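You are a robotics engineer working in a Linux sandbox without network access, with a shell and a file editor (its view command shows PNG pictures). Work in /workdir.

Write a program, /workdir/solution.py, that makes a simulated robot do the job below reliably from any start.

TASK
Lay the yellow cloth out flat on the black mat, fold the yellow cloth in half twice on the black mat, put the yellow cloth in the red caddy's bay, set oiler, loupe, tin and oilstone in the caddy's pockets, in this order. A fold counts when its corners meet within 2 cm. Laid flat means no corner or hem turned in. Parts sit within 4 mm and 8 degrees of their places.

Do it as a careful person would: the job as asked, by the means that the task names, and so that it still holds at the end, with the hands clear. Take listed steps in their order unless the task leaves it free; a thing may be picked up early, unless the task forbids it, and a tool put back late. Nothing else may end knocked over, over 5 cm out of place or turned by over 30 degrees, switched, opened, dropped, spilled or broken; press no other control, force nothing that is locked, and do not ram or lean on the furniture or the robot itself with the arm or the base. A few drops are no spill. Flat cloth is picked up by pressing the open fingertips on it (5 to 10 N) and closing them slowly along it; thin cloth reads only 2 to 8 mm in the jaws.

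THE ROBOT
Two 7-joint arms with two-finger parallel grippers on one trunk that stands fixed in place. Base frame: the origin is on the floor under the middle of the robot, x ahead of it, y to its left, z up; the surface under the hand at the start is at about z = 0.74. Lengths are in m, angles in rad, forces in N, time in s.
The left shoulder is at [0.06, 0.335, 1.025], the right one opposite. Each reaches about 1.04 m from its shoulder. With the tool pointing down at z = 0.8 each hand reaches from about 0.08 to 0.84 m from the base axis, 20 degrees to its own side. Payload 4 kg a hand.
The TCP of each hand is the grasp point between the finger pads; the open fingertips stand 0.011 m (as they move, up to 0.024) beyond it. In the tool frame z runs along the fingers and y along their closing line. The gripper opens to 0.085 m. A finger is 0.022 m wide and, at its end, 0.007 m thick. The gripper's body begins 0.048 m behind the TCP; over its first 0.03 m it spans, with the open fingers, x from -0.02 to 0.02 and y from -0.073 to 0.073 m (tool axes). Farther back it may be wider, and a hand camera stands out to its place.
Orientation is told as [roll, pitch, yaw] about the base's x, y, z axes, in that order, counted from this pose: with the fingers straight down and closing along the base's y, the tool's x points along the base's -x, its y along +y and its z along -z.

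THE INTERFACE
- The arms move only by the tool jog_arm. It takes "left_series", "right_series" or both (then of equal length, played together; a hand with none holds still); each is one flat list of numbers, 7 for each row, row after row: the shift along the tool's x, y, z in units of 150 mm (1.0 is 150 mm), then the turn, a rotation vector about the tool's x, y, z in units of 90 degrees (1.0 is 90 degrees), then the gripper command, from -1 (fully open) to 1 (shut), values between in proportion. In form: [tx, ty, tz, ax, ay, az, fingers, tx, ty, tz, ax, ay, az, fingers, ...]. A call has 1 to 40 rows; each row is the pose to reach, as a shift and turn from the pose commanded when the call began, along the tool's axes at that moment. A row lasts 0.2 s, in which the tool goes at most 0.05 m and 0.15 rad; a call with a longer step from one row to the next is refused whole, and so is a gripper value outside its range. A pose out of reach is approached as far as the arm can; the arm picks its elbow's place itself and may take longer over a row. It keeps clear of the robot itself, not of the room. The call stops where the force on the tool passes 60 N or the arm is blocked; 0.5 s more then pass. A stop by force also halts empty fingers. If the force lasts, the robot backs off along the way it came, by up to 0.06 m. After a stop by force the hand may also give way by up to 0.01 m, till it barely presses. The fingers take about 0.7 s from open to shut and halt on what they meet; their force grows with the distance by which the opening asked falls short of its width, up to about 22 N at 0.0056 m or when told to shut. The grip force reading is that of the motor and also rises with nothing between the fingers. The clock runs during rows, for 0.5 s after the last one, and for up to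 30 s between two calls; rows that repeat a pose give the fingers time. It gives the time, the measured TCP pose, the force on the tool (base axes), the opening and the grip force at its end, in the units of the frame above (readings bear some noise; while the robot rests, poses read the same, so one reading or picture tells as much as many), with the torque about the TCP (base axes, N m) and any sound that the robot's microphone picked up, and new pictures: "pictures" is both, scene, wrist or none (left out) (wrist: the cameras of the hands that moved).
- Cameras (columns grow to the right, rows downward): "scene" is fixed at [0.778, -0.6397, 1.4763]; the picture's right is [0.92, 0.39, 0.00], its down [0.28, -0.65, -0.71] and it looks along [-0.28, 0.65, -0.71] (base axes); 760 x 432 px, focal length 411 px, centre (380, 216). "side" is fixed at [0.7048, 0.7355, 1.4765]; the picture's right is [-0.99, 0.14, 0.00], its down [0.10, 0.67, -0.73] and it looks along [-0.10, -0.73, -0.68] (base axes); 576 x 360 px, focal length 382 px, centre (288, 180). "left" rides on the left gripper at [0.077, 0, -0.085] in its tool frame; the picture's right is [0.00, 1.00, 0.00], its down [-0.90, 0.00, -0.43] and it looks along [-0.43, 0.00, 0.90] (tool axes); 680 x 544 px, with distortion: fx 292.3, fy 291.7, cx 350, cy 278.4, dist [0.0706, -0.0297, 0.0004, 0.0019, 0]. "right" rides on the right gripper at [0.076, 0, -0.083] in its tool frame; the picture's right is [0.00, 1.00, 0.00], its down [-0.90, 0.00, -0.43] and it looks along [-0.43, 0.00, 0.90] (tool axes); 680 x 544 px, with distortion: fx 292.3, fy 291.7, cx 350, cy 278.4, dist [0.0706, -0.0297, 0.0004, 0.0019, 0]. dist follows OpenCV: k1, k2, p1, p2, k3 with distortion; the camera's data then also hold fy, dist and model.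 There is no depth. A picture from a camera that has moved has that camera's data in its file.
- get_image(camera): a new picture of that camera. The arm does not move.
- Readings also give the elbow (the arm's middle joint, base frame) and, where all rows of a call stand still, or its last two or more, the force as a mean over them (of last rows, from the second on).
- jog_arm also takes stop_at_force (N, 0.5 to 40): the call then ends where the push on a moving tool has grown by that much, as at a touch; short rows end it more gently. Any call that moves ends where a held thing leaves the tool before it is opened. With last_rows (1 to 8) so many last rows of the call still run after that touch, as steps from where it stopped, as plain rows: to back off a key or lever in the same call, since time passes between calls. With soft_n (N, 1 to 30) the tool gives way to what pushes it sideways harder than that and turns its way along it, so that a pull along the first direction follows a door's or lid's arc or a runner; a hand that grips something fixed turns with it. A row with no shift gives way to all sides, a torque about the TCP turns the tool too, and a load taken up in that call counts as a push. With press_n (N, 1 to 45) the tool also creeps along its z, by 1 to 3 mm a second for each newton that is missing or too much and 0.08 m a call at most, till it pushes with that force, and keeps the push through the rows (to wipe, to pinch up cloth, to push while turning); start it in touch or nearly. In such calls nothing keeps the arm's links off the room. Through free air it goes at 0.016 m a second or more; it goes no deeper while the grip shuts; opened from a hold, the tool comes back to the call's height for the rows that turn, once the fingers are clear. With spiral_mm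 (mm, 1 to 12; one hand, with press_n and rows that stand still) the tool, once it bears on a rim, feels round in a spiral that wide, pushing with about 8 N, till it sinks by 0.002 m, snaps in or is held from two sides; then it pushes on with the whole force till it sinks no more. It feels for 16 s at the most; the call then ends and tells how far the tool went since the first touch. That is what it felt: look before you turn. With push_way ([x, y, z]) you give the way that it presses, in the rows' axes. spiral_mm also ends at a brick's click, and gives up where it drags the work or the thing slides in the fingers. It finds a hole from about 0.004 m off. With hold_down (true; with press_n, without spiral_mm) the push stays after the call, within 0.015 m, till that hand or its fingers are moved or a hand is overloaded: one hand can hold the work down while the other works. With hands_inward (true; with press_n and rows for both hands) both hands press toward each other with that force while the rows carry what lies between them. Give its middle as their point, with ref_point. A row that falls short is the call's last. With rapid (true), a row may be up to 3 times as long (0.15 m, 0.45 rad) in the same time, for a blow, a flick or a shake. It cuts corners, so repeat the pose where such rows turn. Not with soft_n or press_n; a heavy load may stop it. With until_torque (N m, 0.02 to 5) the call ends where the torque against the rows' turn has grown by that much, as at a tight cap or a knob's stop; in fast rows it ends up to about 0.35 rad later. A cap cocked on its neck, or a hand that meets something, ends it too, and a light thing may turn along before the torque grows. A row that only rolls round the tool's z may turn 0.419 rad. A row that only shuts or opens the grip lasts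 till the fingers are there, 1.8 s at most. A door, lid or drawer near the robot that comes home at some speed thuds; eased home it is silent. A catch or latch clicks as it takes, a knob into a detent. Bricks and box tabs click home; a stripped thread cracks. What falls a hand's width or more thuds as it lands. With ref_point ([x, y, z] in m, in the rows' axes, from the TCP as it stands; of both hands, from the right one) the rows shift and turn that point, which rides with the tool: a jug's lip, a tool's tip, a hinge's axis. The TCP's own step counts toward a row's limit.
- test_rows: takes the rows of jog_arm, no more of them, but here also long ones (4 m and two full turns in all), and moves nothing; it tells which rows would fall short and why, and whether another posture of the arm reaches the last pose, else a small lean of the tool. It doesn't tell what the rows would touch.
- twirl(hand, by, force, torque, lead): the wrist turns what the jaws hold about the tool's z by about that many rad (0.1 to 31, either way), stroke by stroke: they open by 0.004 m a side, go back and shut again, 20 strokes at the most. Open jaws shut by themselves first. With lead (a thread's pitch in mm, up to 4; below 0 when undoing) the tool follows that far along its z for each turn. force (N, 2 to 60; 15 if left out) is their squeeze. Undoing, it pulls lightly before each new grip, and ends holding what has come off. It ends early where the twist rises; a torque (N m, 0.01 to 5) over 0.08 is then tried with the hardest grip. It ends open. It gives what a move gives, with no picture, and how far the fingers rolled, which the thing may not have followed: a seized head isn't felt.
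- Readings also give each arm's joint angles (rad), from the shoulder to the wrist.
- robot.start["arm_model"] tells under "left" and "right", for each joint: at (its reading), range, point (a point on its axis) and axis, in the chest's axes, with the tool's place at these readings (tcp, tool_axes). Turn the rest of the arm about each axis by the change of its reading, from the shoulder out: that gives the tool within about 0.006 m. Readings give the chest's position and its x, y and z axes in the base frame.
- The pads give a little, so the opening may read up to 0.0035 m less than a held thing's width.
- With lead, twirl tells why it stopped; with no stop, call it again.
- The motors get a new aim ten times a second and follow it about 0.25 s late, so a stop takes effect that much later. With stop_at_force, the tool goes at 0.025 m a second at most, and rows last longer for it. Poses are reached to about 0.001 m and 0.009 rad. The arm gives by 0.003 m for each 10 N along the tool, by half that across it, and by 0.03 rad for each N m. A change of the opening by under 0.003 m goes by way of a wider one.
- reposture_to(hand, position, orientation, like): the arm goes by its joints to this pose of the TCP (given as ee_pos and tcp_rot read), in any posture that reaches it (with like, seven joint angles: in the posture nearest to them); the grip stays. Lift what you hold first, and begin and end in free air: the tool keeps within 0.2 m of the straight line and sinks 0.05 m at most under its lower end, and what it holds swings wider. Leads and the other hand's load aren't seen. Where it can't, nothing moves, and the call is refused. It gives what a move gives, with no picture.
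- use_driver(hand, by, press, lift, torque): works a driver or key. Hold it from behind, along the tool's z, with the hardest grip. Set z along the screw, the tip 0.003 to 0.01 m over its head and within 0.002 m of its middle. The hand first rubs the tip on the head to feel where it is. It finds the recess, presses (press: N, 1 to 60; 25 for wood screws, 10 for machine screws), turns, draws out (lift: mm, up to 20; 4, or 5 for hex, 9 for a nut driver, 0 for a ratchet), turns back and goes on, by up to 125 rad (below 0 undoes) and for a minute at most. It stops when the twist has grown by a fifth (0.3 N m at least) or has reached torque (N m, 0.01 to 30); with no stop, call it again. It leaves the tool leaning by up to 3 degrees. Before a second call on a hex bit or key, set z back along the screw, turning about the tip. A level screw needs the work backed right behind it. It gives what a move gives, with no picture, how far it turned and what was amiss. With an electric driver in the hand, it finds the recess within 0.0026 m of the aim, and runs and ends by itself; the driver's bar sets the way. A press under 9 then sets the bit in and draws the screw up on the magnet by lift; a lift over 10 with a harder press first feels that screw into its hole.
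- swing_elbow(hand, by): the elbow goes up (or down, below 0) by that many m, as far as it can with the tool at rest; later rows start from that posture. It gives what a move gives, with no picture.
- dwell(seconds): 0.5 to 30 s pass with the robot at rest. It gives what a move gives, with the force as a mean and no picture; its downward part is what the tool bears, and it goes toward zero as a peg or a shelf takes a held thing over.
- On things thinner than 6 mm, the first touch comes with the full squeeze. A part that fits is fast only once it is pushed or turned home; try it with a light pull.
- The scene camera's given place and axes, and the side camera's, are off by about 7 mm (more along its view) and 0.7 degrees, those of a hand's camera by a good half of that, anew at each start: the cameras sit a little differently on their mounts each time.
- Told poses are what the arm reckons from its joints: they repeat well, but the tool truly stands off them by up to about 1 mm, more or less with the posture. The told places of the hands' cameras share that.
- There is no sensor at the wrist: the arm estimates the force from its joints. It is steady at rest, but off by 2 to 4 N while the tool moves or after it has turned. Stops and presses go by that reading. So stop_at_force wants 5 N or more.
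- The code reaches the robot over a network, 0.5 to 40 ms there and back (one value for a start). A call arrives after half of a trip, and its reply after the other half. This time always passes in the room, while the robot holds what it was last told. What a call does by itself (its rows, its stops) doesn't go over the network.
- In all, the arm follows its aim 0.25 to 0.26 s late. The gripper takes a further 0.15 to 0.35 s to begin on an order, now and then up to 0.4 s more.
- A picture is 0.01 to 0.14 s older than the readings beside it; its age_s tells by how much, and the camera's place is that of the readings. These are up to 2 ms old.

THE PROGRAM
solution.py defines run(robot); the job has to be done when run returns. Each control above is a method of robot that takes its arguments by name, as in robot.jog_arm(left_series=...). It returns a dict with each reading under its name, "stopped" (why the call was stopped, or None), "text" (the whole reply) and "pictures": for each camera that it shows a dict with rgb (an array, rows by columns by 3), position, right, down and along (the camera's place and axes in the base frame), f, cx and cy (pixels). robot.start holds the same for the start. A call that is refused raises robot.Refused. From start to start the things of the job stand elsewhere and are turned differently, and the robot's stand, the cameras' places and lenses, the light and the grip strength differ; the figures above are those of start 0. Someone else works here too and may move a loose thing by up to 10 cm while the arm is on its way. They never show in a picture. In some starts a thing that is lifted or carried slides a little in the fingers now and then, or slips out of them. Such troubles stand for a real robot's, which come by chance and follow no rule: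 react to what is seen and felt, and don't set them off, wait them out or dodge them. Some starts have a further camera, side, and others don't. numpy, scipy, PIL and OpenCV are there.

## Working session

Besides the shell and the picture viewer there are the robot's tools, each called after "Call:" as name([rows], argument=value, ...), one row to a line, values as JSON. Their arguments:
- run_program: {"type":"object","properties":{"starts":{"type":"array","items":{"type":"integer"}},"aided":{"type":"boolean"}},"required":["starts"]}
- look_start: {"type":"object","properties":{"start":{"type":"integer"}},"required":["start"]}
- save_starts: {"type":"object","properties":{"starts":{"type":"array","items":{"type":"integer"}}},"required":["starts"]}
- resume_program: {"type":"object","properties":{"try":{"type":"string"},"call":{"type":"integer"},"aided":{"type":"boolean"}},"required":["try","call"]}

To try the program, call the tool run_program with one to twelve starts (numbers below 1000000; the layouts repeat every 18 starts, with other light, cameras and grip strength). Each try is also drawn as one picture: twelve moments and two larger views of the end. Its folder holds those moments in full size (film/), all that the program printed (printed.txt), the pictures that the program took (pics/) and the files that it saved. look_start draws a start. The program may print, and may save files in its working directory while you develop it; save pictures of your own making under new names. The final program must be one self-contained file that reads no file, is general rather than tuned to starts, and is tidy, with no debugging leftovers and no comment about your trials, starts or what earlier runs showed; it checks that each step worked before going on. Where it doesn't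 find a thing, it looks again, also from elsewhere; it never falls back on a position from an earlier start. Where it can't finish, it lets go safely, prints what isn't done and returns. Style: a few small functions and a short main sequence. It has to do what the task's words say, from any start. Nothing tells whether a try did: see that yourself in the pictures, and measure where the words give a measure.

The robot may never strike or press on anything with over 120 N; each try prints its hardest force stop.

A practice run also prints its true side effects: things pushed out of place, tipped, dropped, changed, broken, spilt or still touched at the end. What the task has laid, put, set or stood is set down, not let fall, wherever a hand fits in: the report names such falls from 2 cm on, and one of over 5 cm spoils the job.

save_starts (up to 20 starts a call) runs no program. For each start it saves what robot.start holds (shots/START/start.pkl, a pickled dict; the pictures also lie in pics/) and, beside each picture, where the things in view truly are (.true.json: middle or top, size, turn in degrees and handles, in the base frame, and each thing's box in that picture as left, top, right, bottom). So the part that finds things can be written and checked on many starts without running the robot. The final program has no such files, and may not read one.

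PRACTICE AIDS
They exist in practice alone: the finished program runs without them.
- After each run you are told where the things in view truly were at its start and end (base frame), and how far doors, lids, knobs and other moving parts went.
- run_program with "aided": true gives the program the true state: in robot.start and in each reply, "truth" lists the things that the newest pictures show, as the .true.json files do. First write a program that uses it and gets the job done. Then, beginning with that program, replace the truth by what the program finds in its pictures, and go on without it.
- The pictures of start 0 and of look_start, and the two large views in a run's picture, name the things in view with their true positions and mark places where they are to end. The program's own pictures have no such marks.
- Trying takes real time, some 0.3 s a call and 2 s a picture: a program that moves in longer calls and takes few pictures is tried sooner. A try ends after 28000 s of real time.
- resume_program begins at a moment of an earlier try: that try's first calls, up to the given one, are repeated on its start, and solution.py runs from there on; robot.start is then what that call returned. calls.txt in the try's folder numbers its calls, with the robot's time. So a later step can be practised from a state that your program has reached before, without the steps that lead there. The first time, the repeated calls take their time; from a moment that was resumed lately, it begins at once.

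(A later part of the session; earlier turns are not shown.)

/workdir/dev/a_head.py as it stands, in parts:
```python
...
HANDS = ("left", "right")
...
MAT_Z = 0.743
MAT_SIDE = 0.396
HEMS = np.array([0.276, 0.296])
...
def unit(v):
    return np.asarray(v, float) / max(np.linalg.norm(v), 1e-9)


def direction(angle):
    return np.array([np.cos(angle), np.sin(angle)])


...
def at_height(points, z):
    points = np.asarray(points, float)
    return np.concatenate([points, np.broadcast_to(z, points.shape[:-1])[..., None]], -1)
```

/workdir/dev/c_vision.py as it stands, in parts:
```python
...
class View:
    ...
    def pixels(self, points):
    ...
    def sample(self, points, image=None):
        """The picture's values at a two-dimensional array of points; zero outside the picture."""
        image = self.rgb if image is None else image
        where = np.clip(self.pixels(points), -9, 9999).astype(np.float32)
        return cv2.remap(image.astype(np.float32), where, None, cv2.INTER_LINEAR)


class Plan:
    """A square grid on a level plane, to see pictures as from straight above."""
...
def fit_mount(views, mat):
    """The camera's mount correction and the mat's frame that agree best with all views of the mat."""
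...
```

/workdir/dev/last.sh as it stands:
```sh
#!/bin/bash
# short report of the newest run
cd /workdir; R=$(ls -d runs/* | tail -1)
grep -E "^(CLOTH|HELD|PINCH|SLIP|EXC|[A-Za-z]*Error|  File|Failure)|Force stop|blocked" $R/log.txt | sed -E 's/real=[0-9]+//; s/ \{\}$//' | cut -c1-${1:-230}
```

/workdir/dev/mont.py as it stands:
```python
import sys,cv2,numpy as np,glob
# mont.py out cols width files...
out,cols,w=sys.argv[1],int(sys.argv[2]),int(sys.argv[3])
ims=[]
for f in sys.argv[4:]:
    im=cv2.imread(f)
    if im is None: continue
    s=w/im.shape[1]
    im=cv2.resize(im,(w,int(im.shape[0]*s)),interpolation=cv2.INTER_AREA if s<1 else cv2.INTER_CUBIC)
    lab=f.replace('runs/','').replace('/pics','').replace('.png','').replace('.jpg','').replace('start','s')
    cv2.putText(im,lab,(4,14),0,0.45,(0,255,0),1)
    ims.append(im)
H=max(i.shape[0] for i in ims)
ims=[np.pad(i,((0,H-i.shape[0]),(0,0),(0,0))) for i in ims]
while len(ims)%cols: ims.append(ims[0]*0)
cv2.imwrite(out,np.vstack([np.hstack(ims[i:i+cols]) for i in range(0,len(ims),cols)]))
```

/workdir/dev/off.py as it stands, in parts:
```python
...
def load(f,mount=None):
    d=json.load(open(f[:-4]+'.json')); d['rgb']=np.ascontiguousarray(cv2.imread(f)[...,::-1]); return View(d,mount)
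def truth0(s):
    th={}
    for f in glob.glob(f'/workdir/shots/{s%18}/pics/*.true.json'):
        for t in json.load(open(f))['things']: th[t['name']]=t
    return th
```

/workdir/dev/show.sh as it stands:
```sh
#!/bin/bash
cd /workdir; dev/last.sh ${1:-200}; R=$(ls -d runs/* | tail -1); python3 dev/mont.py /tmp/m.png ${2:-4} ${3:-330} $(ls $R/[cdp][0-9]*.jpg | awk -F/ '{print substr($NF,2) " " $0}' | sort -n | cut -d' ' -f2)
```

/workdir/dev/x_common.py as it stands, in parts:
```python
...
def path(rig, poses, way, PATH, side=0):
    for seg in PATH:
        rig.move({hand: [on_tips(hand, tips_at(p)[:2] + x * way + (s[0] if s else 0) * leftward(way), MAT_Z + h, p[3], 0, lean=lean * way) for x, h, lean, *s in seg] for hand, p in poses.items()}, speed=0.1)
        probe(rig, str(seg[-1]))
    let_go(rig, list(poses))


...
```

```bash
cd /workdir; dev/show.sh 200 5 260; python3 -c "
import cv2,numpy as np
cv2.imwrite('/tmp/m.png',np.vstack([cv2.imread('/tmp/m1.png'),cv2.imread('/tmp/m.png')]))"
```

```text
PINCH FAILED
EXC Traceback (most recent call last):
  File "solution.py", line 930, in run
  File "solution.py", line 1092, in run
  File "solution.py", line 1043, in second
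AssertionErrorls: cannot access 'runs/047_start1/[cdp][0-9]*.jpg': No such file or directory
Traceback (most recent call last):
  File "/workdir/dev/mont.py", line 13, in <module>
    H=max(i.shape[0] for i in ims)
ValueError: max() iterable argument is empty
```

View /tmp/m.png

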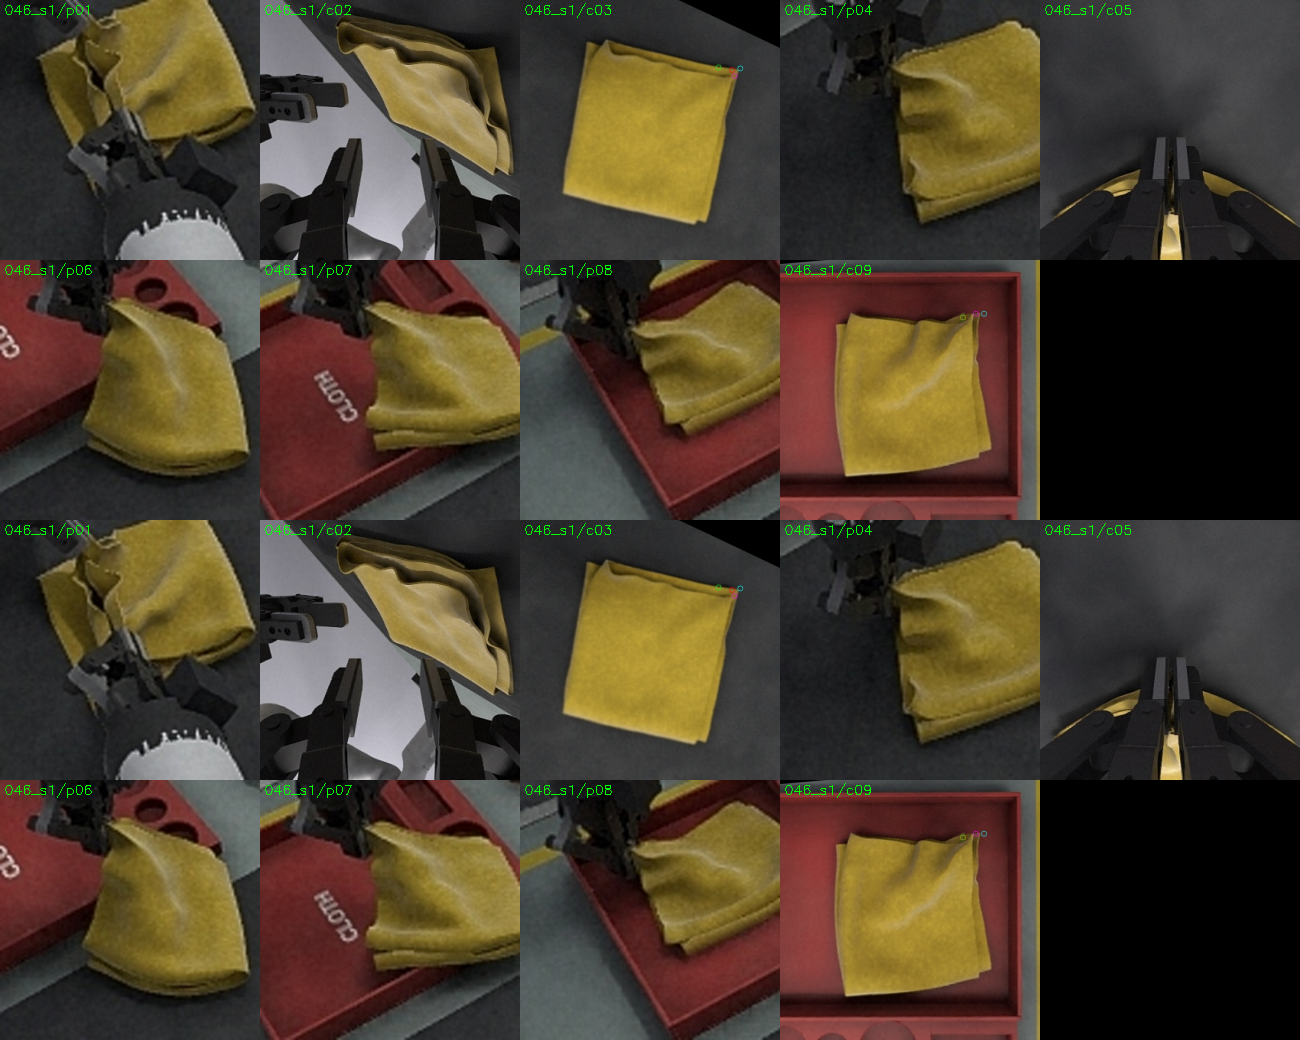

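```bash
cd /workdir; sed -E "s/'push_way': \[[^]]*\]//" runs/047_start1/log.txt | cut -c1-330 | head -14; grep -h "press_n" runs/04[2-6]_start1/log.txt | sed -E "s/.*t=([0-9.]+).*\| l .*gap=([0-9.]+) .* \| r .*gap=([0-9.]+) F=\[[^]]*\]/\1 \2 \3/" | cut -c1-90
```

```text
  #169 t=411.0 real=112  | l [0.619, 0.116, 1.115, -0.369, 0.08, -0.035] gap=0.085 F=[0.0, -2.1, -1.2] | r [0.45, -0.265, 1.0, 0.184, 0.004, 0.001] gap=0.085 F=[0.7, 1.2, 0.2]
  #171 t=414.0 real=117  | r [0.503, -0.001, 0.885, 0.797, 0.486, 0.504] gap=0.0601 F=[0.7, 1.3, -0.2] | l [0.498, 0.124, 0.885, -0.776, 0.503, -0.484] gap=0.0601 F=[1.0, -2.9, -0.9]
  #172 t=415.2 real=119  | l [0.498, 0.123, 0.82, -0.773, 0.497, -0.491] gap=0.0601 F=[0.1, -2.7, -0.9] | r [0.503, -0.002, 0.82, 0.8, 0.488, 0.496] gap=0.0601 F=[1.2, 1.8, -1.0]
  #173 t=417.7 real=122 {'stop_at_force': 10} | l [0.497, 0.123, 0.771, -0.768, 0.504, -0.483] gap=0.0601 F=[0.7, 1.7, 1.6] | r [0.504, -0.001, 0.771, 0.799, 0.492, 0.505] gap=0.0601 F=[0.1, 1.7, 0.3]
  #174 t=420.1 real=131 {'press_n': 9, } | l [0.496, 0.123, 0.766, -0.774, 0.506, -0.498] gap=0.048 F=[-0.2, 1.9, 3.2] | r [0.503, -0.001, 0.767, 0.804, 0.491, 0.509] gap=0.0472 F=[0.2, 0.7, 0.9] stopped in row 6 (right hand): the held thing left the tool; the commanded pose is now the measured one
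  #175 t=421.6 real=139 {'press_n': 9, } | l [0.496, 0.123, 0.767, -0.775, 0.506, -0.495] gap=0.0425 F=[-0.9, 1.8, 1.0] | r [0.503, -0.0, 0.767, 0.808, 0.496, 0.518] gap=0.0425 F=[-0.6, 0.0, 0.6] stopped in row 4 (right hand): the held thing left the tool; the commanded pose is now the measured one
  #176 t=423.9 real=151 {'press_n': 9, } | l [0.495, 0.122, 0.768, -0.781, 0.508, -0.506] gap=0.0316 F=[0.7, 1.3, 1.1] | r [0.502, 0.001, 0.768, 0.815, 0.493, 0.523] gap=0.0296 F=[-1.0, 0.2, 2.2] stopped in row 6 (left hand): the held thing left the tool; the commanded pose is now the measured one
  #177 t=426.8 real=167 {'press_n': 9, } | l [0.494, 0.122, 0.768, -0.784, 0.511, -0.513] gap=0.0168 F=[0.3, 1.4, 0.9] | r [0.5, 0.001, 0.768, 0.823, 0.495, 0.534] gap=0.016 F=[-0.7, 0.9, 0.8] stopped in row 7 (left hand): the held thing left the tool; the commanded pose is now the measured one
PINCH FAILED
  #178 t=428.0 real=172  | l [0.494, 0.122, 0.768, -0.785, 0.51, -0.513] gap=0.0378 F=[0.3, 1.0, 0.1] | r [0.501, 0.002, 0.768, 0.823, 0.495, 0.534] gap=0.0378 F=[-1.4, 0.4, 0.2]
  #179 t=429.4 real=175  | l [0.495, 0.122, 0.888, -0.784, 0.511, -0.512] gap=0.0378 F=[-0.5, 0.6, -0.9] | r [0.5, 0.001, 0.889, 0.822, 0.497, 0.532] gap=0.0378 F=[-0.2, 1.4, 0.6]
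EXC Traceback (most recent call last):
  File "solution.py", line 930, in run
    try: main(robot)
417.4 0.0526 0.0542 stopped in row 5 (left hand): the held thing left the tool; the comman
419.7 0.0413 0.0425 stopped in row 6 (left hand): the held thing left the tool; the comman
424.4 0.0027 0.0055 stopped in row 15 (left hand): the held thing left the tool; the comma
426.7 0.0016 0.0023
426.2 0.0035 0.0031
390.1 0.0043 0.0031
420.4 0.0507 0.053 stopped in row 5 (right hand): the held thing left the tool; the comman
427.9 0.002 0.0023
  #192 t=458.5 real=222 {'press_n': 9, 'push_way': [-6.505213034913027e-19, 0.003999989333
  #193 t=465.0 real=251 {'press_n': 9, 'push_way': [-0.0, -0.0, 1.0]} | r [0.687, -0.043, 
417.2 0.0394 0.0378 stopped in row 9 (right hand): the held thing left the tool; the comma
427.7 0.0035 0.0035 stopped in row 14 (left hand): the held thing left the tool; the comma
430.4 0.0023 0.002
416.8 0.0355 0.0359 stopped in row 10 (right hand): the held thing left the tool; the comm
423.1 0.0035 0.0047 stopped in row 13 (left hand): the held thing left the tool; the comma
426.1 0.0027 0.002
  #201 t=461.3 real=159 {'press_n': 9, 'push_way': [0.004999979166669293, 0.00199997366672
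```

```bash
cd /workdir; for s in 0 1 2 3 4 5 6 8 9 12; do ls runs/010_start$s/pics/*_right.png | sed -n 6p; done > /tmp/l.txt; cat /tmp/l.txt | tr '\n' ' '; ls runs/010_start1/pics/*_right.png | tail -3;  ls runs/010_start0/pics/*_right.png | tail -3; python3 dev/mont.py /tmp/m.png 3 520 $(head -9 /tmp/l.txt); cat shots/0/pics/*scene*.true.json | python3 -c "
import json,sys
d=json.load(sys.stdin)
for t in (d if isinstance(d,list) else d.get('things',d)): print(t)" | cut -c1-300
```

```text
runs/010_start0/pics/026_right.png runs/010_start1/pics/025_right.png runs/010_start2/pics/026_right.png runs/010_start3/pics/026_right.png runs/010_start4/pics/026_right.png runs/010_start5/pics/025_right.png runs/010_start6/pics/025_right.png runs/010_start8/pics/026_right.png runs/010_start9/pics/026_right.png runs/010_start12/pics/025_right.png runs/010_start1/pics/217_right.png
runs/010_start1/pics/219_right.png
runs/010_start1/pics/221_right.png
runs/010_start0/pics/165_right.png
runs/010_start0/pics/167_right.png
runs/010_start0/pics/170_right.png
{'name': 'yellow cloth', 'centre': [0.372, -0.053, 0.759], 'corners': [[0.335, 0.066, 0.755], [0.306, -0.125, 0.741], [0.431, -0.136, 0.764], [0.391, 0.084, 0.741]], 'top_z': 0.795, 'own_corners': [[0.306, -0.125, 0.741], [0.327, -0.022, 0.741], [0.391, 0.084, 0.741], [0.299, -0.117, 0.743]], 'lies_
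{'name': 'black mat', 'top': [0.72, 0.195, 0.743], 'size': [0.396, 0.396], 'yaw': -90.0}
{'name': "red caddy's bay", 'top': [0.782, -0.16, 0.744], 'size': [0.232, 0.192], 'yaw': -90.0}
{'name': 'black loupe', 'centre': [0.501, -0.154, 0.76], 'size': [0.033, 0.033, 0.04], 'yaw': -86.0, 'tilt': 0, 'foot_top_z': [0.74, 0.78], 'box': [346, 255, 362, 277]}
{'name': 'small oiler', 'centre': [0.541, -0.287, 0.799], 'size': [0.04, 0.04, 0.118], 'yaw': -167.0, 'tilt': 0, 'foot_top_z': [0.74, 0.858], 'box': [331, 294, 354, 337]}
{'name': 'marking blue tin', 'centre': [0.41, -0.278, 0.756], 'size': [0.05, 0.05, 0.032], 'yaw': -1.0, 'tilt': 0, 'foot_top_z': [0.74, 0.772], 'box': [275, 284, 302, 312]}
{'name': 'orange oilstone', 'centre': [0.432, -0.073, 0.752], 'size': [0.07, 0.025, 0.025], 'yaw': -144.0, 'tilt': 0, 'foot_top_z': [0.74, 0.765], 'box': [337, 225, 359, 243]}
{'name': 'blue lead', 'centre': [0.612, -0.425, 0.746], 'corners': [[0.546, -0.398, 0.745], [0.545, -0.453, 0.745], [0.705, -0.467, 0.751], [0.705, -0.383, 0.751]], 'top_z': 0.751, 'box': [301, 376, 404, 432]}
{'name': 'blue plug', 'centre': [0.732, -0.383, 0.751], 'size': [0.015, 0.015, 0.055], 'yaw': -90.0, 'tilt': 90, 'foot_top_z': [0.743, 0.759], 'box': [403, 403, 435, 421]}
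{'name': 'red caddy', 'centre': [0.75, -0.16, 0.755], 'size': [0.24, 0.264, 0.03], 'yaw': -90.0, 'tilt': 0, 'foot_top_z': [0.74, 0.77], 'box': [381, 247, 542, 392]}
{'name': 'blue plug', 'centre': [0.732, -0.467, 0.751], 'size': [0.015, 0.015, 0.055], 'yaw': -90.0, 'tilt': 90, 'foot_top_z': [0.743, 0.758]}
{'name': 'yellow lead', 'centre': [0.612, -0.575, 0.746], 'corners': [[0.543, -0.553, 0.745], [0.545, -0.602, 0.745], [0.705, -0.617, 0.751], [0.705, -0.533, 0.751]], 'top_z': 0.751}
{'name': 'yellow plug', 'centre': [0.732, -0.533, 0.751], 'size': [0.015, 0.015, 0.055], 'yaw': -90.0, 'tilt': 90, 'foot_top_z': [0.743, 0.758]}
```

View /tmp/m.png

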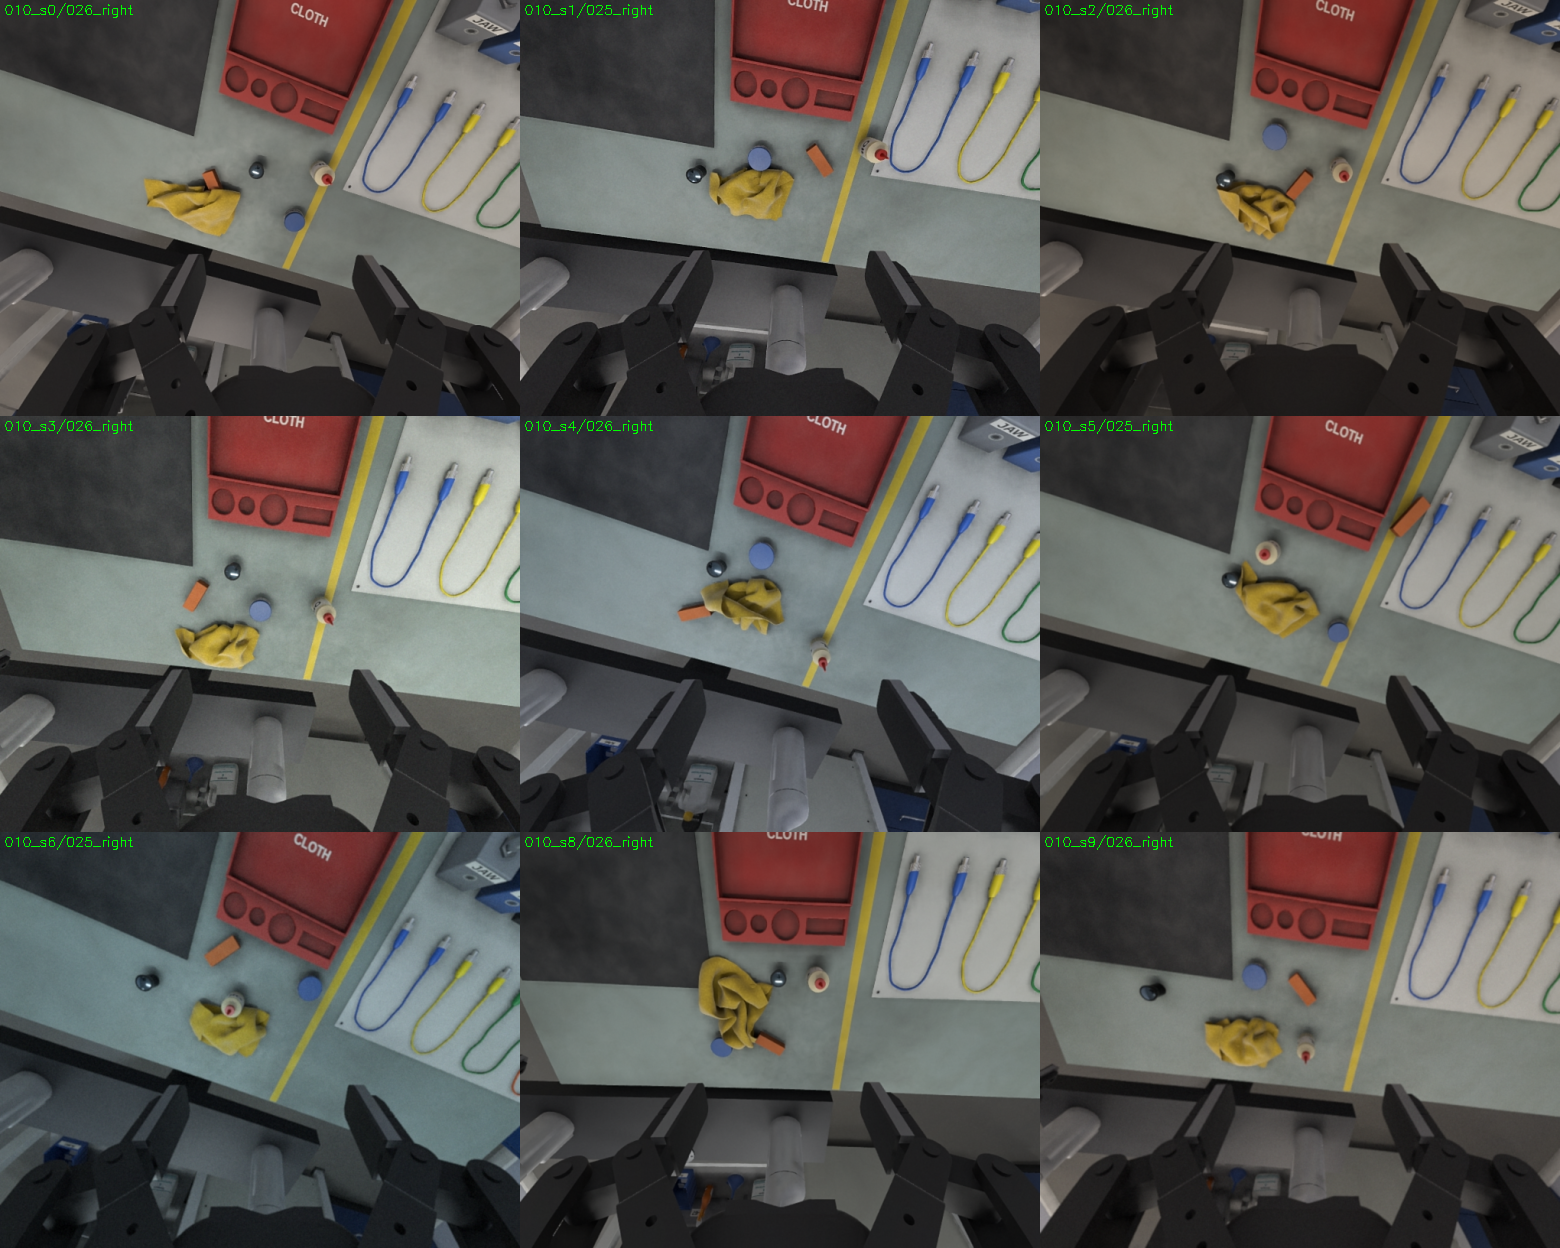

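```bash
cd /workdir; python3 dev/mont.py /tmp/m.png 2 680 runs/010_start1/pics/219_right.png runs/010_start1/pics/221_right.png; cat dev/off.py; cat runs/010_start1/pics/221_right.json | head -c 600; echo; python3 - <<'EOF'
import json,glob
for s in range(18):
    T={}
    for f in glob.glob(f'/workdir/shots/{s}/pics/*.true.json'):
        d=json.load(open(f))
        for t in (d if isinstance(d,list) else d.get('things',d)): T[t['name']]=t
    m=T['black mat']['top']
    print(s,[(n[-4:],[round((T[n]['centre'][k]-m[k])*1000) for k in (0,1)]) if n in T else None for n in ('yellow cloth','small oiler','black loupe','marking blue tin','orange oilstone')], T.get('orange oilstone',{}).get('yaw'))
print(sorted(T))
EOF
```

```text
# offline helpers
import json,glob,os,sys,re
import cv2,numpy as np
src=''.join(open('/workdir/dev/'+f).read() for f in ('a_head.py','b_motion.py','c_vision.py','d_cloth.py','e_parts.py') if os.path.exists('/workdir/dev/'+f))
exec(src)
def dbg(*a): pass
def load(f,mount=None):
    d=json.load(open(f[:-4]+'.json')); d['rgb']=np.ascontiguousarray(cv2.imread(f)[...,::-1]); return View(d,mount)
def truth0(s):
    th={}
    for f in glob.glob(f'/workdir/shots/{s%18}/pics/*.true.json'):
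        for t in json.load(open(f))['things']: th[t['name']]=t
    return th
{"position": [0.663, -0.2554, 1.0037], "right": [0.1331, -0.9911, -0.0041], "down": [-0.8948, -0.1219, 0.4294], "along": [-0.4261, -0.0535, -0.9031], "f": 292.3, "cx": 350.0, "cy": 278.4, "fy": 291.7, "dist": [0.0706, -0.0297, 0.0004, 0.0019, 0], "model": "radial", "age_s": 0.031}
0 [('loth', [-348, -248]), ('iler', [-179, -482]), ('oupe', [-219, -349]), (' tin', [-310, -473]), ('tone', [-288, -268])] -144.0
1 [('loth', [-283, -292]), ('iler', [-145, -527]), ('oupe', [-257, -170]), (' tin', [-202, -303]), ('tone', [-187, -432])] 46.0
2 [('loth', [-336, -287]), ('iler', [-190, -446]), ('oupe', [-277, -208]), (' tin', [-163, -296]), ('tone', [-253, -370])] -25.0
3 [('loth', [-383, -274]), ('iler', [-246, -494]), ('oupe', [-192, -290]), (' tin', [-271, -357]), ('tone', [-261, -210])] -27.0
4 [('loth', [-280, -297]), ('iler', [-333, -496]), ('oupe', [-223, -229]), (' tin', [-171, -309]), ('tone', [-336, -199])] -59.0
5 [('loth', [-270, -327]), ('iler', [-164, -282]), ('oupe', [-244, -219]), (' tin', [-288, -480]), ('tone', [-21, -524])] -23.0
6 [('loth', [-303, -330]), ('iler', [-240, -320]), ('oupe', [-269, -142]), (' tin', [-149, -457]), ('tone', [-153, -264])] -36.0
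7 [('loth', [-326, -318]), ('iler', [-258, -389]), ('oupe', [-193, -270]), (' tin', [-281, -114]), ('tone', [-145, -456])] 108.0
8 [('loth', [-240, -247]), ('iler', [-164, -424]), ('oupe', [-166, -346]), (' tin', [-331, -215]), ('tone', [-323, -329])] 60.0
9 [('loth', [-341, -225]), ('iler', [-322, -378]), ('oupe', [-241, -40]), (' tin', [-180, -252]), ('tone', [-195, -354])] 44.0
10 [('loth', [-311, -268]), ('iler', [-202, -467]), ('oupe', [-160, -252]), (' tin', [-273, -182]), ('tone', [-191, -340])] 117.0
11 [('loth', [-327, -320]), ('iler', [-200, -463]), ('oupe', [-184, -266]), (' tin', [-90, -522]), ('tone', [-164, -383])] 179.0
12 [('loth', [-291, -321]), ('iler', [-284, -474]), ('oupe', [-279, -239]), (' tin', [-165, -256]), ('tone', [-249, -347])] -179.0
13 [('loth', [-356, -285]), ('iler', [-186, -338]), ('oupe', [-157, -475]), (' tin', [-315, -165]), ('tone', [-253, -455])] -154.0
14 [('loth', [-323, -268]), ('iler', [-152, -401]), ('oupe', [-278, -371]), (' tin', [-280, -458]), ('tone', [-196, -325])] -129.0
15 [('loth', [-320, -252]), ('iler', [-159, -469]), ('oupe', [-398, -311]), (' tin', [-180, -320]), ('tone', [-251, -214])] -60.0
16 [('loth', [-325, -320]), ('iler', [-237, -358]), ('oupe', [-205, -516]), (' tin', [-269, -243]), ('tone', [-170, -273])] -78.0
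17 [('loth', [-300, -358]), ('iler', [-275, -503]), ('oupe', [-396, -336]), (' tin', [-196, -408]), ('tone', [-236, -294])] 42.0
['black loupe', 'black mat', 'blue lead', 'blue plug', 'marking blue tin', 'orange oilstone', 'red caddy', "red caddy's bay", 'small oiler', 'yellow cloth', 'yellow lead', 'yellow plug']
```

View /tmp/m.png

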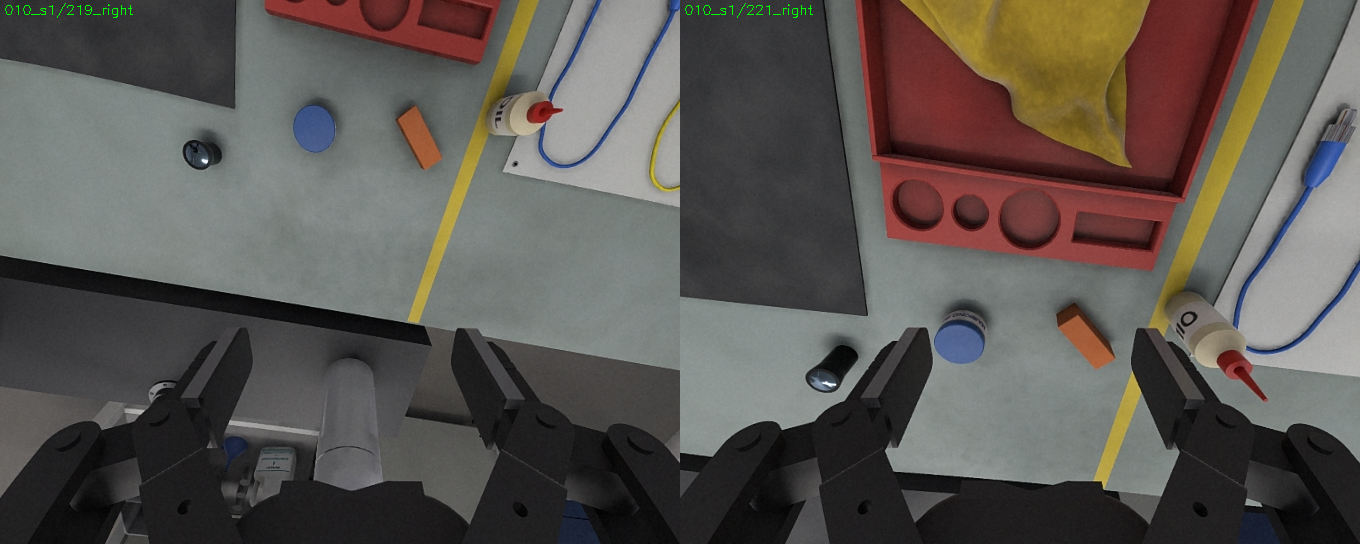

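```bash
cd /workdir; cat >> dev/off.py <<'EOF'
def mounts(run):
    L=open(f'/workdir/runs/{run}/log.txt').read()
    return dict(zip(HANDS,[np.array(eval(x)[:6]) for x in re.findall(r'^mount (\[.*?\])',L,re.M)]))
EOF
cat > /tmp/f.py <<'EOF'
exec(open('/workdir/dev/off.py').read())
ims=[]
for run,f,s in (('010_start1','221',1),('010_start0','170',0)):
    v=load(f'/workdir/runs/{run}/pics/{f}_right.png',mounts(run)['right']); c=np.array(truth0(s)['red caddy']['centre'][:2]); print(v.eye[:2]-c, v.eye[2])
    X,Y=np.meshgrid(np.arange(-0.055,-0.145,-0.0002),np.arange(0.135,-0.135,-0.0002),indexing='ij')
    im=np.clip(v.sample(at_height(np.stack([X,Y],-1)+c,0.756))*1.5,0,255).astype(np.uint8)[...,::-1].copy()
    for y in range(-130,131,10):
        u=int((135-y)*5); cv2.line(im,(u,0),(u,8),(255,255,255),1); cv2.putText(im,str(y),(u-10,20),0,0.35,(255,255,255))
        for x in range(-140,-55,10): cv2.circle(im,(u,int((-55-x)*5)),1,(255,255,255),-1)
    for x in range(-140,-55,10): cv2.putText(im,str(x),(0,int((-55-x)*5)),0,0.35,(255,255,0))
    ims.append(im)
cv2.imwrite('/tmp/m.png',np.vstack(ims))
EOF
python3 /tmp/f.py
```

```text
[-0.03376995  0.00665443] 1.0021650449549253
[-0.03400366  0.01988466] 1.005208897020395
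```

View /tmp/m.png

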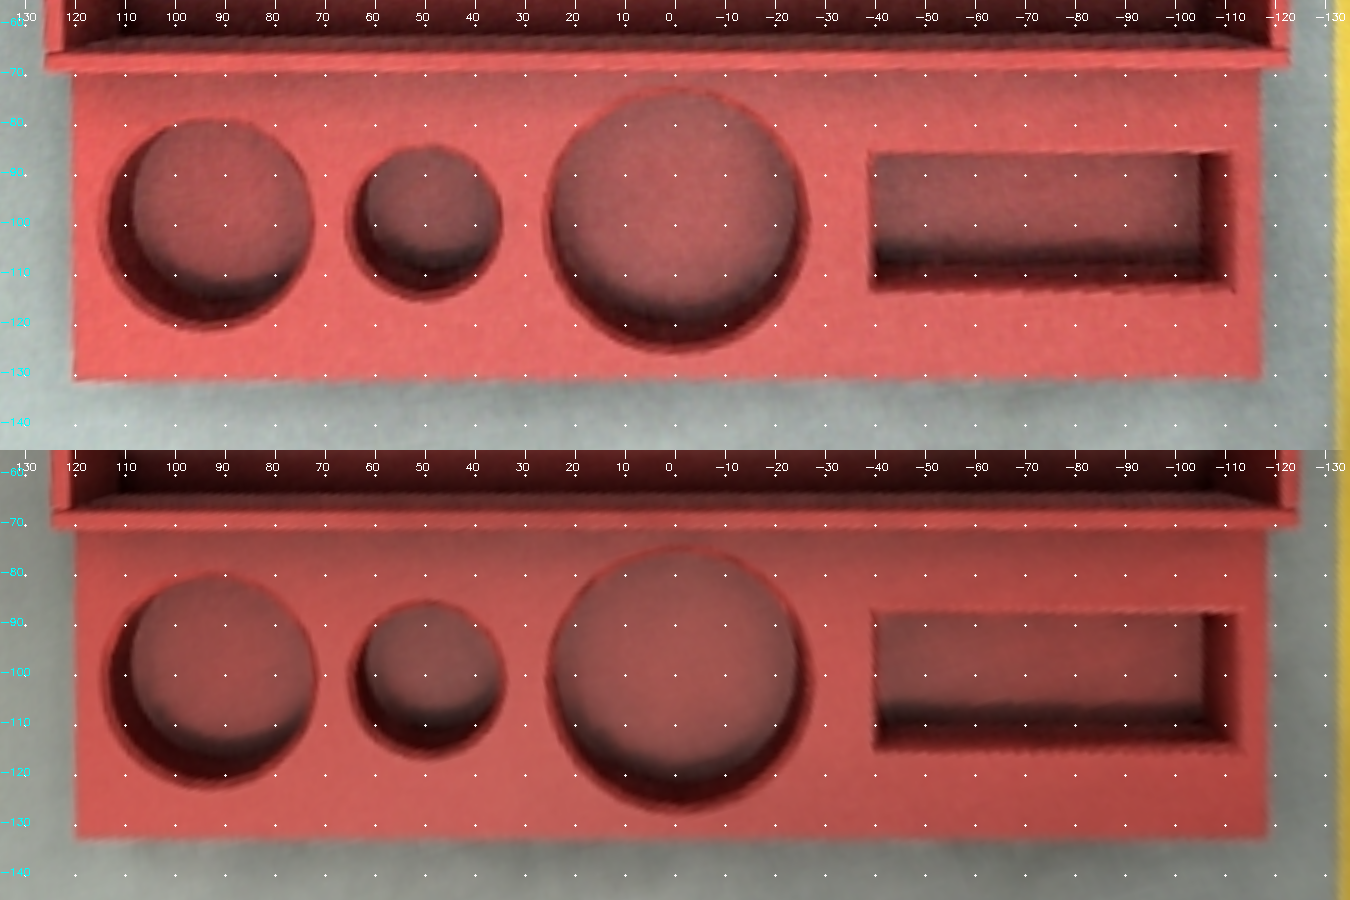

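```bash
cd /workdir; cat > /tmp/f.py <<'EOF'
exec(open('/workdir/dev/off.py').read())
M=np.array([m for s in (0,1,2,3,4,5,6,8,9,12) for m in mounts(f'010_start{s}').values()])
print(M.mean(0).round(4),M.std(0).round(4))
res=[]
def dbg(*a): res.append(a)
for side in (0.396,0.400,0.403):
    MAT_SIDE=side; out=[]
    for s in (0,1,2,3,4,5,6,8,9,12):
        for h in HANDS:
            fs=[f for f in sorted(glob.glob(f'/workdir/runs/010_start{s}/pics/*_{h}.png')) if not os.path.basename(f).startswith('000')][:4]
            t=np.r_[truth0(s)['black mat']['top'][:2],0]
            m,mat=fit_mount([load(f) for f in fs],t+[0.003,0.003,0]); out.append(np.r_[m,mat-t,res[-1][-1]/1000])
    out=np.array(out)*1000; print(side,'mean',out.mean(0).round(2),'\n   sd',out.std(0).round(2))
EOF
python3 /tmp/f.py
```

```text
[-0.002   0.0023  0.0009 -0.0019 -0.0028  0.002 ] [0.0058 0.0043 0.0054 0.0026 0.0027 0.005 ]
0.396 mean [-2.    2.28  0.9  -1.89 -2.78  2.01  0.04 -0.    0.95  0.29] 
   sd [5.81 4.27 5.36 2.59 2.67 5.03 0.7  0.91 2.79 0.04]
0.4 mean [-1.65  0.65  0.34 -0.92 -1.12 -2.42  0.05  0.03  0.77  0.17] 
   sd [5.12 3.4  5.59 2.53 2.33 5.03 0.7  0.91 2.05 0.05]
0.403 mean [-0.81 -0.27  0.34 -0.4   0.36 -5.45  0.09  0.11  0.35  0.24] 
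   sd [4.86 3.31 6.14 2.59 2.58 4.93 0.73 0.93 2.41 0.05]
```

```bash
cd /workdir; sed -i 's/^MAT_SIDE = 0.396/MAT_SIDE = 0.4/' dev/a_head.py; cat >> dev/off.py <<'EOF'
import pickle
def calib(run,h):
    f=f'/workdir/runs/{run}/calib_{h}.pkl'
    if not os.path.exists(f):
        fs=[x for x in sorted(glob.glob(f'/workdir/runs/{run}/pics/*_{h}.png')) if not os.path.basename(x).startswith('000')][:4]
        t=np.r_[truth0(int(run.split('start')[1]))['black mat']['top'][:2],0]
        m,mat=fit_mount([load(x) for x in fs],t+[0.003,0.003,0])
        grey=np.median(load(fs[1],m).sample(Plan(mat,0.15,MAT_Z,0.005).points).reshape(-1,3),0)
        pickle.dump((m,mat,grey),open(f,'wb'))
    return pickle.load(open(f,'rb'))
EOF
cat > /tmp/f.py <<'EOF'
exec(open('/workdir/dev/off.py').read())
def hsv(c): return cv2.cvtColor(np.float32(c)[None,None],cv2.COLOR_RGB2HSV)[0,0]
for s in (0,1,2,3,4,5,6,8,9,12):
    run=f'010_start{s}'; m,mat,grey=calib(run,'right'); T=truth0(s)
    v=load(sorted(glob.glob(f'/workdir/runs/{run}/pics/*_right.png'))[5],m)
    col=lambda xy,z,r: np.median(v.sample(Plan(xy,r,z,r/5).points).reshape(-1,3),0)
    g=col(mat[:2]+[-0.1,-0.1],MAT_Z,0.07)
    out=f'{s:2d} {grey.round()} {g.round()} '
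    o=np.array(T['small oiler']['centre'][:2]); e=unit(v.eye[:2]-o)
    for n,xy,z,r in (('tab',mat[:2]+[-0.33,0.0],0.74,0.02),('tin',T['marking blue tin']['centre'],0.772,0.008),('st',T['orange oilstone']['centre'],0.765,0.005),('cad',T['red caddy']['centre'],0.744,0.02),('oil',o+0.015*e,0.81,0.002),('clo',T['yellow cloth']['centre'],0.77,0.02)):
        h=hsv(col(xy,z,r)/grey*60); out+=f'{n} {h[0]:.0f} {h[1]:.2f} {h[2]:.0f} | '
    print(out)
print([calib('010_start1',h)[0].round(4).tolist() for h in HANDS],calib('010_start1','right')[1])
v=load('/workdir/runs/010_start1/pics/221_right.png',calib('010_start1','right')[0]); T={t['name']:t for t in json.load(open('/workdir/shots/1/pics/'+[x for x in os.listdir('/workdir/shots/1/pics') if 'scene' in x and 'true' in x][0]))['things']}
ims=[]
for n,prof in (('small oiler',[(0,0.02),(0.062,0.02),(0.074,0.009),(0.086,0.009),(0.118,0.001)]),('black loupe',[(0,0.0135),(0.028,0.0135),(0.04,0.0165)]),('marking blue tin',[(0,0.0245),(0.024,0.025),(0.032,0.025)])):
    c=np.array(T[n]['centre']); u=v.pixels(c).astype(int)-80
    im=cv2.resize(np.clip(np.pad(v.rgb,((0,80),(0,80),(0,0)))[u[1]:u[1]+160,u[0]:u[0]+160,::-1]*1.4,0,255).astype(np.uint8),None,fx=3,fy=3,interpolation=cv2.INTER_CUBIC)
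    for z,r in prof:
        for a in np.arange(0,6.28,0.3):
            p=(v.pixels(np.r_[c[:2]+r*direction(a),0.74+z])-u+0.5)*3-0.5; cv2.circle(im,tuple(int(round(x)) for x in p),1,(0,255,0),-1)
    ims.append(im)
cv2.imwrite('/tmp/m.png',np.hstack(ims))
EOF
python3 /tmp/f.py
```

```text
 0 [46. 45. 45.] [56. 55. 54.] tab 139 0.07 186 | tin 221 0.44 166 | st 20 0.64 176 | cad 2 0.64 163 | oil 43 0.23 234 | clo 46 0.63 239 | 
 1 [49. 49. 51.] [56. 56. 57.] tab 135 0.07 179 | tin 222 0.31 182 | st 21 0.66 201 | cad 2 0.65 160 | oil 43 0.24 208 | clo 46 0.66 191 | 
 2 [45. 42. 40.] [54. 50. 47.] tab 144 0.07 190 | tin 222 0.40 195 | st 21 0.66 212 | cad 3 0.65 167 | oil 45 0.23 197 | clo 47 0.71 186 | 
 3 [56. 58. 58.] [59. 61. 61.] tab 137 0.06 163 | tin 222 0.29 175 | st 21 0.65 206 | cad 3 0.64 152 | oil 40 0.23 177 | clo 45 0.69 181 | 
 4 [52. 55. 59.] [54. 56. 61.] tab 121 0.06 159 | tin 220 0.37 166 | st 21 0.65 207 | cad 2 0.65 148 | oil 44 0.24 179 | clo 43 0.63 111 | 
 5 [44. 44. 44.] [52. 52. 51.] tab 142 0.07 177 | tin 222 0.40 175 | st 21 0.66 203 | cad 3 0.65 171 | oil 43 0.23 212 | clo 46 0.70 191 | 
 6 [39. 45. 49.] [46. 53. 56.] tab 111 0.05 168 | tin 221 0.47 172 | st 19 0.66 233 | cad 3 0.65 172 | oil 36 0.26 180 | clo 42 0.71 197 | 
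 8 [51. 52. 52.] [51. 52. 52.] tab 141 0.07 155 | tin 221 0.44 155 | st 21 0.66 180 | cad 3 0.65 142 | oil 41 0.24 173 | clo 45 0.68 130 | 
 9 [50. 49. 49.] [52. 51. 50.] tab 141 0.07 163 | tin 221 0.40 168 | st 21 0.66 198 | cad 3 0.65 153 | oil 44 0.23 172 | clo 45 0.69 159 | 
12 [52. 51. 51.] [54. 53. 53.] tab 146 0.07 156 | tin 221 0.48 166 | st 46 0.71 192 | cad 2 0.65 147 | oil 43 0.24 200 | clo 46 0.65 199 | 
[[-0.0051, 0.0043, 0.0107, -0.0013, 0.0009, 0.0027], [-0.0093, -0.0048, -0.0016, -0.0003, -0.0015, -0.0047]] [0.67016073 0.09658549 0.00239008]
```

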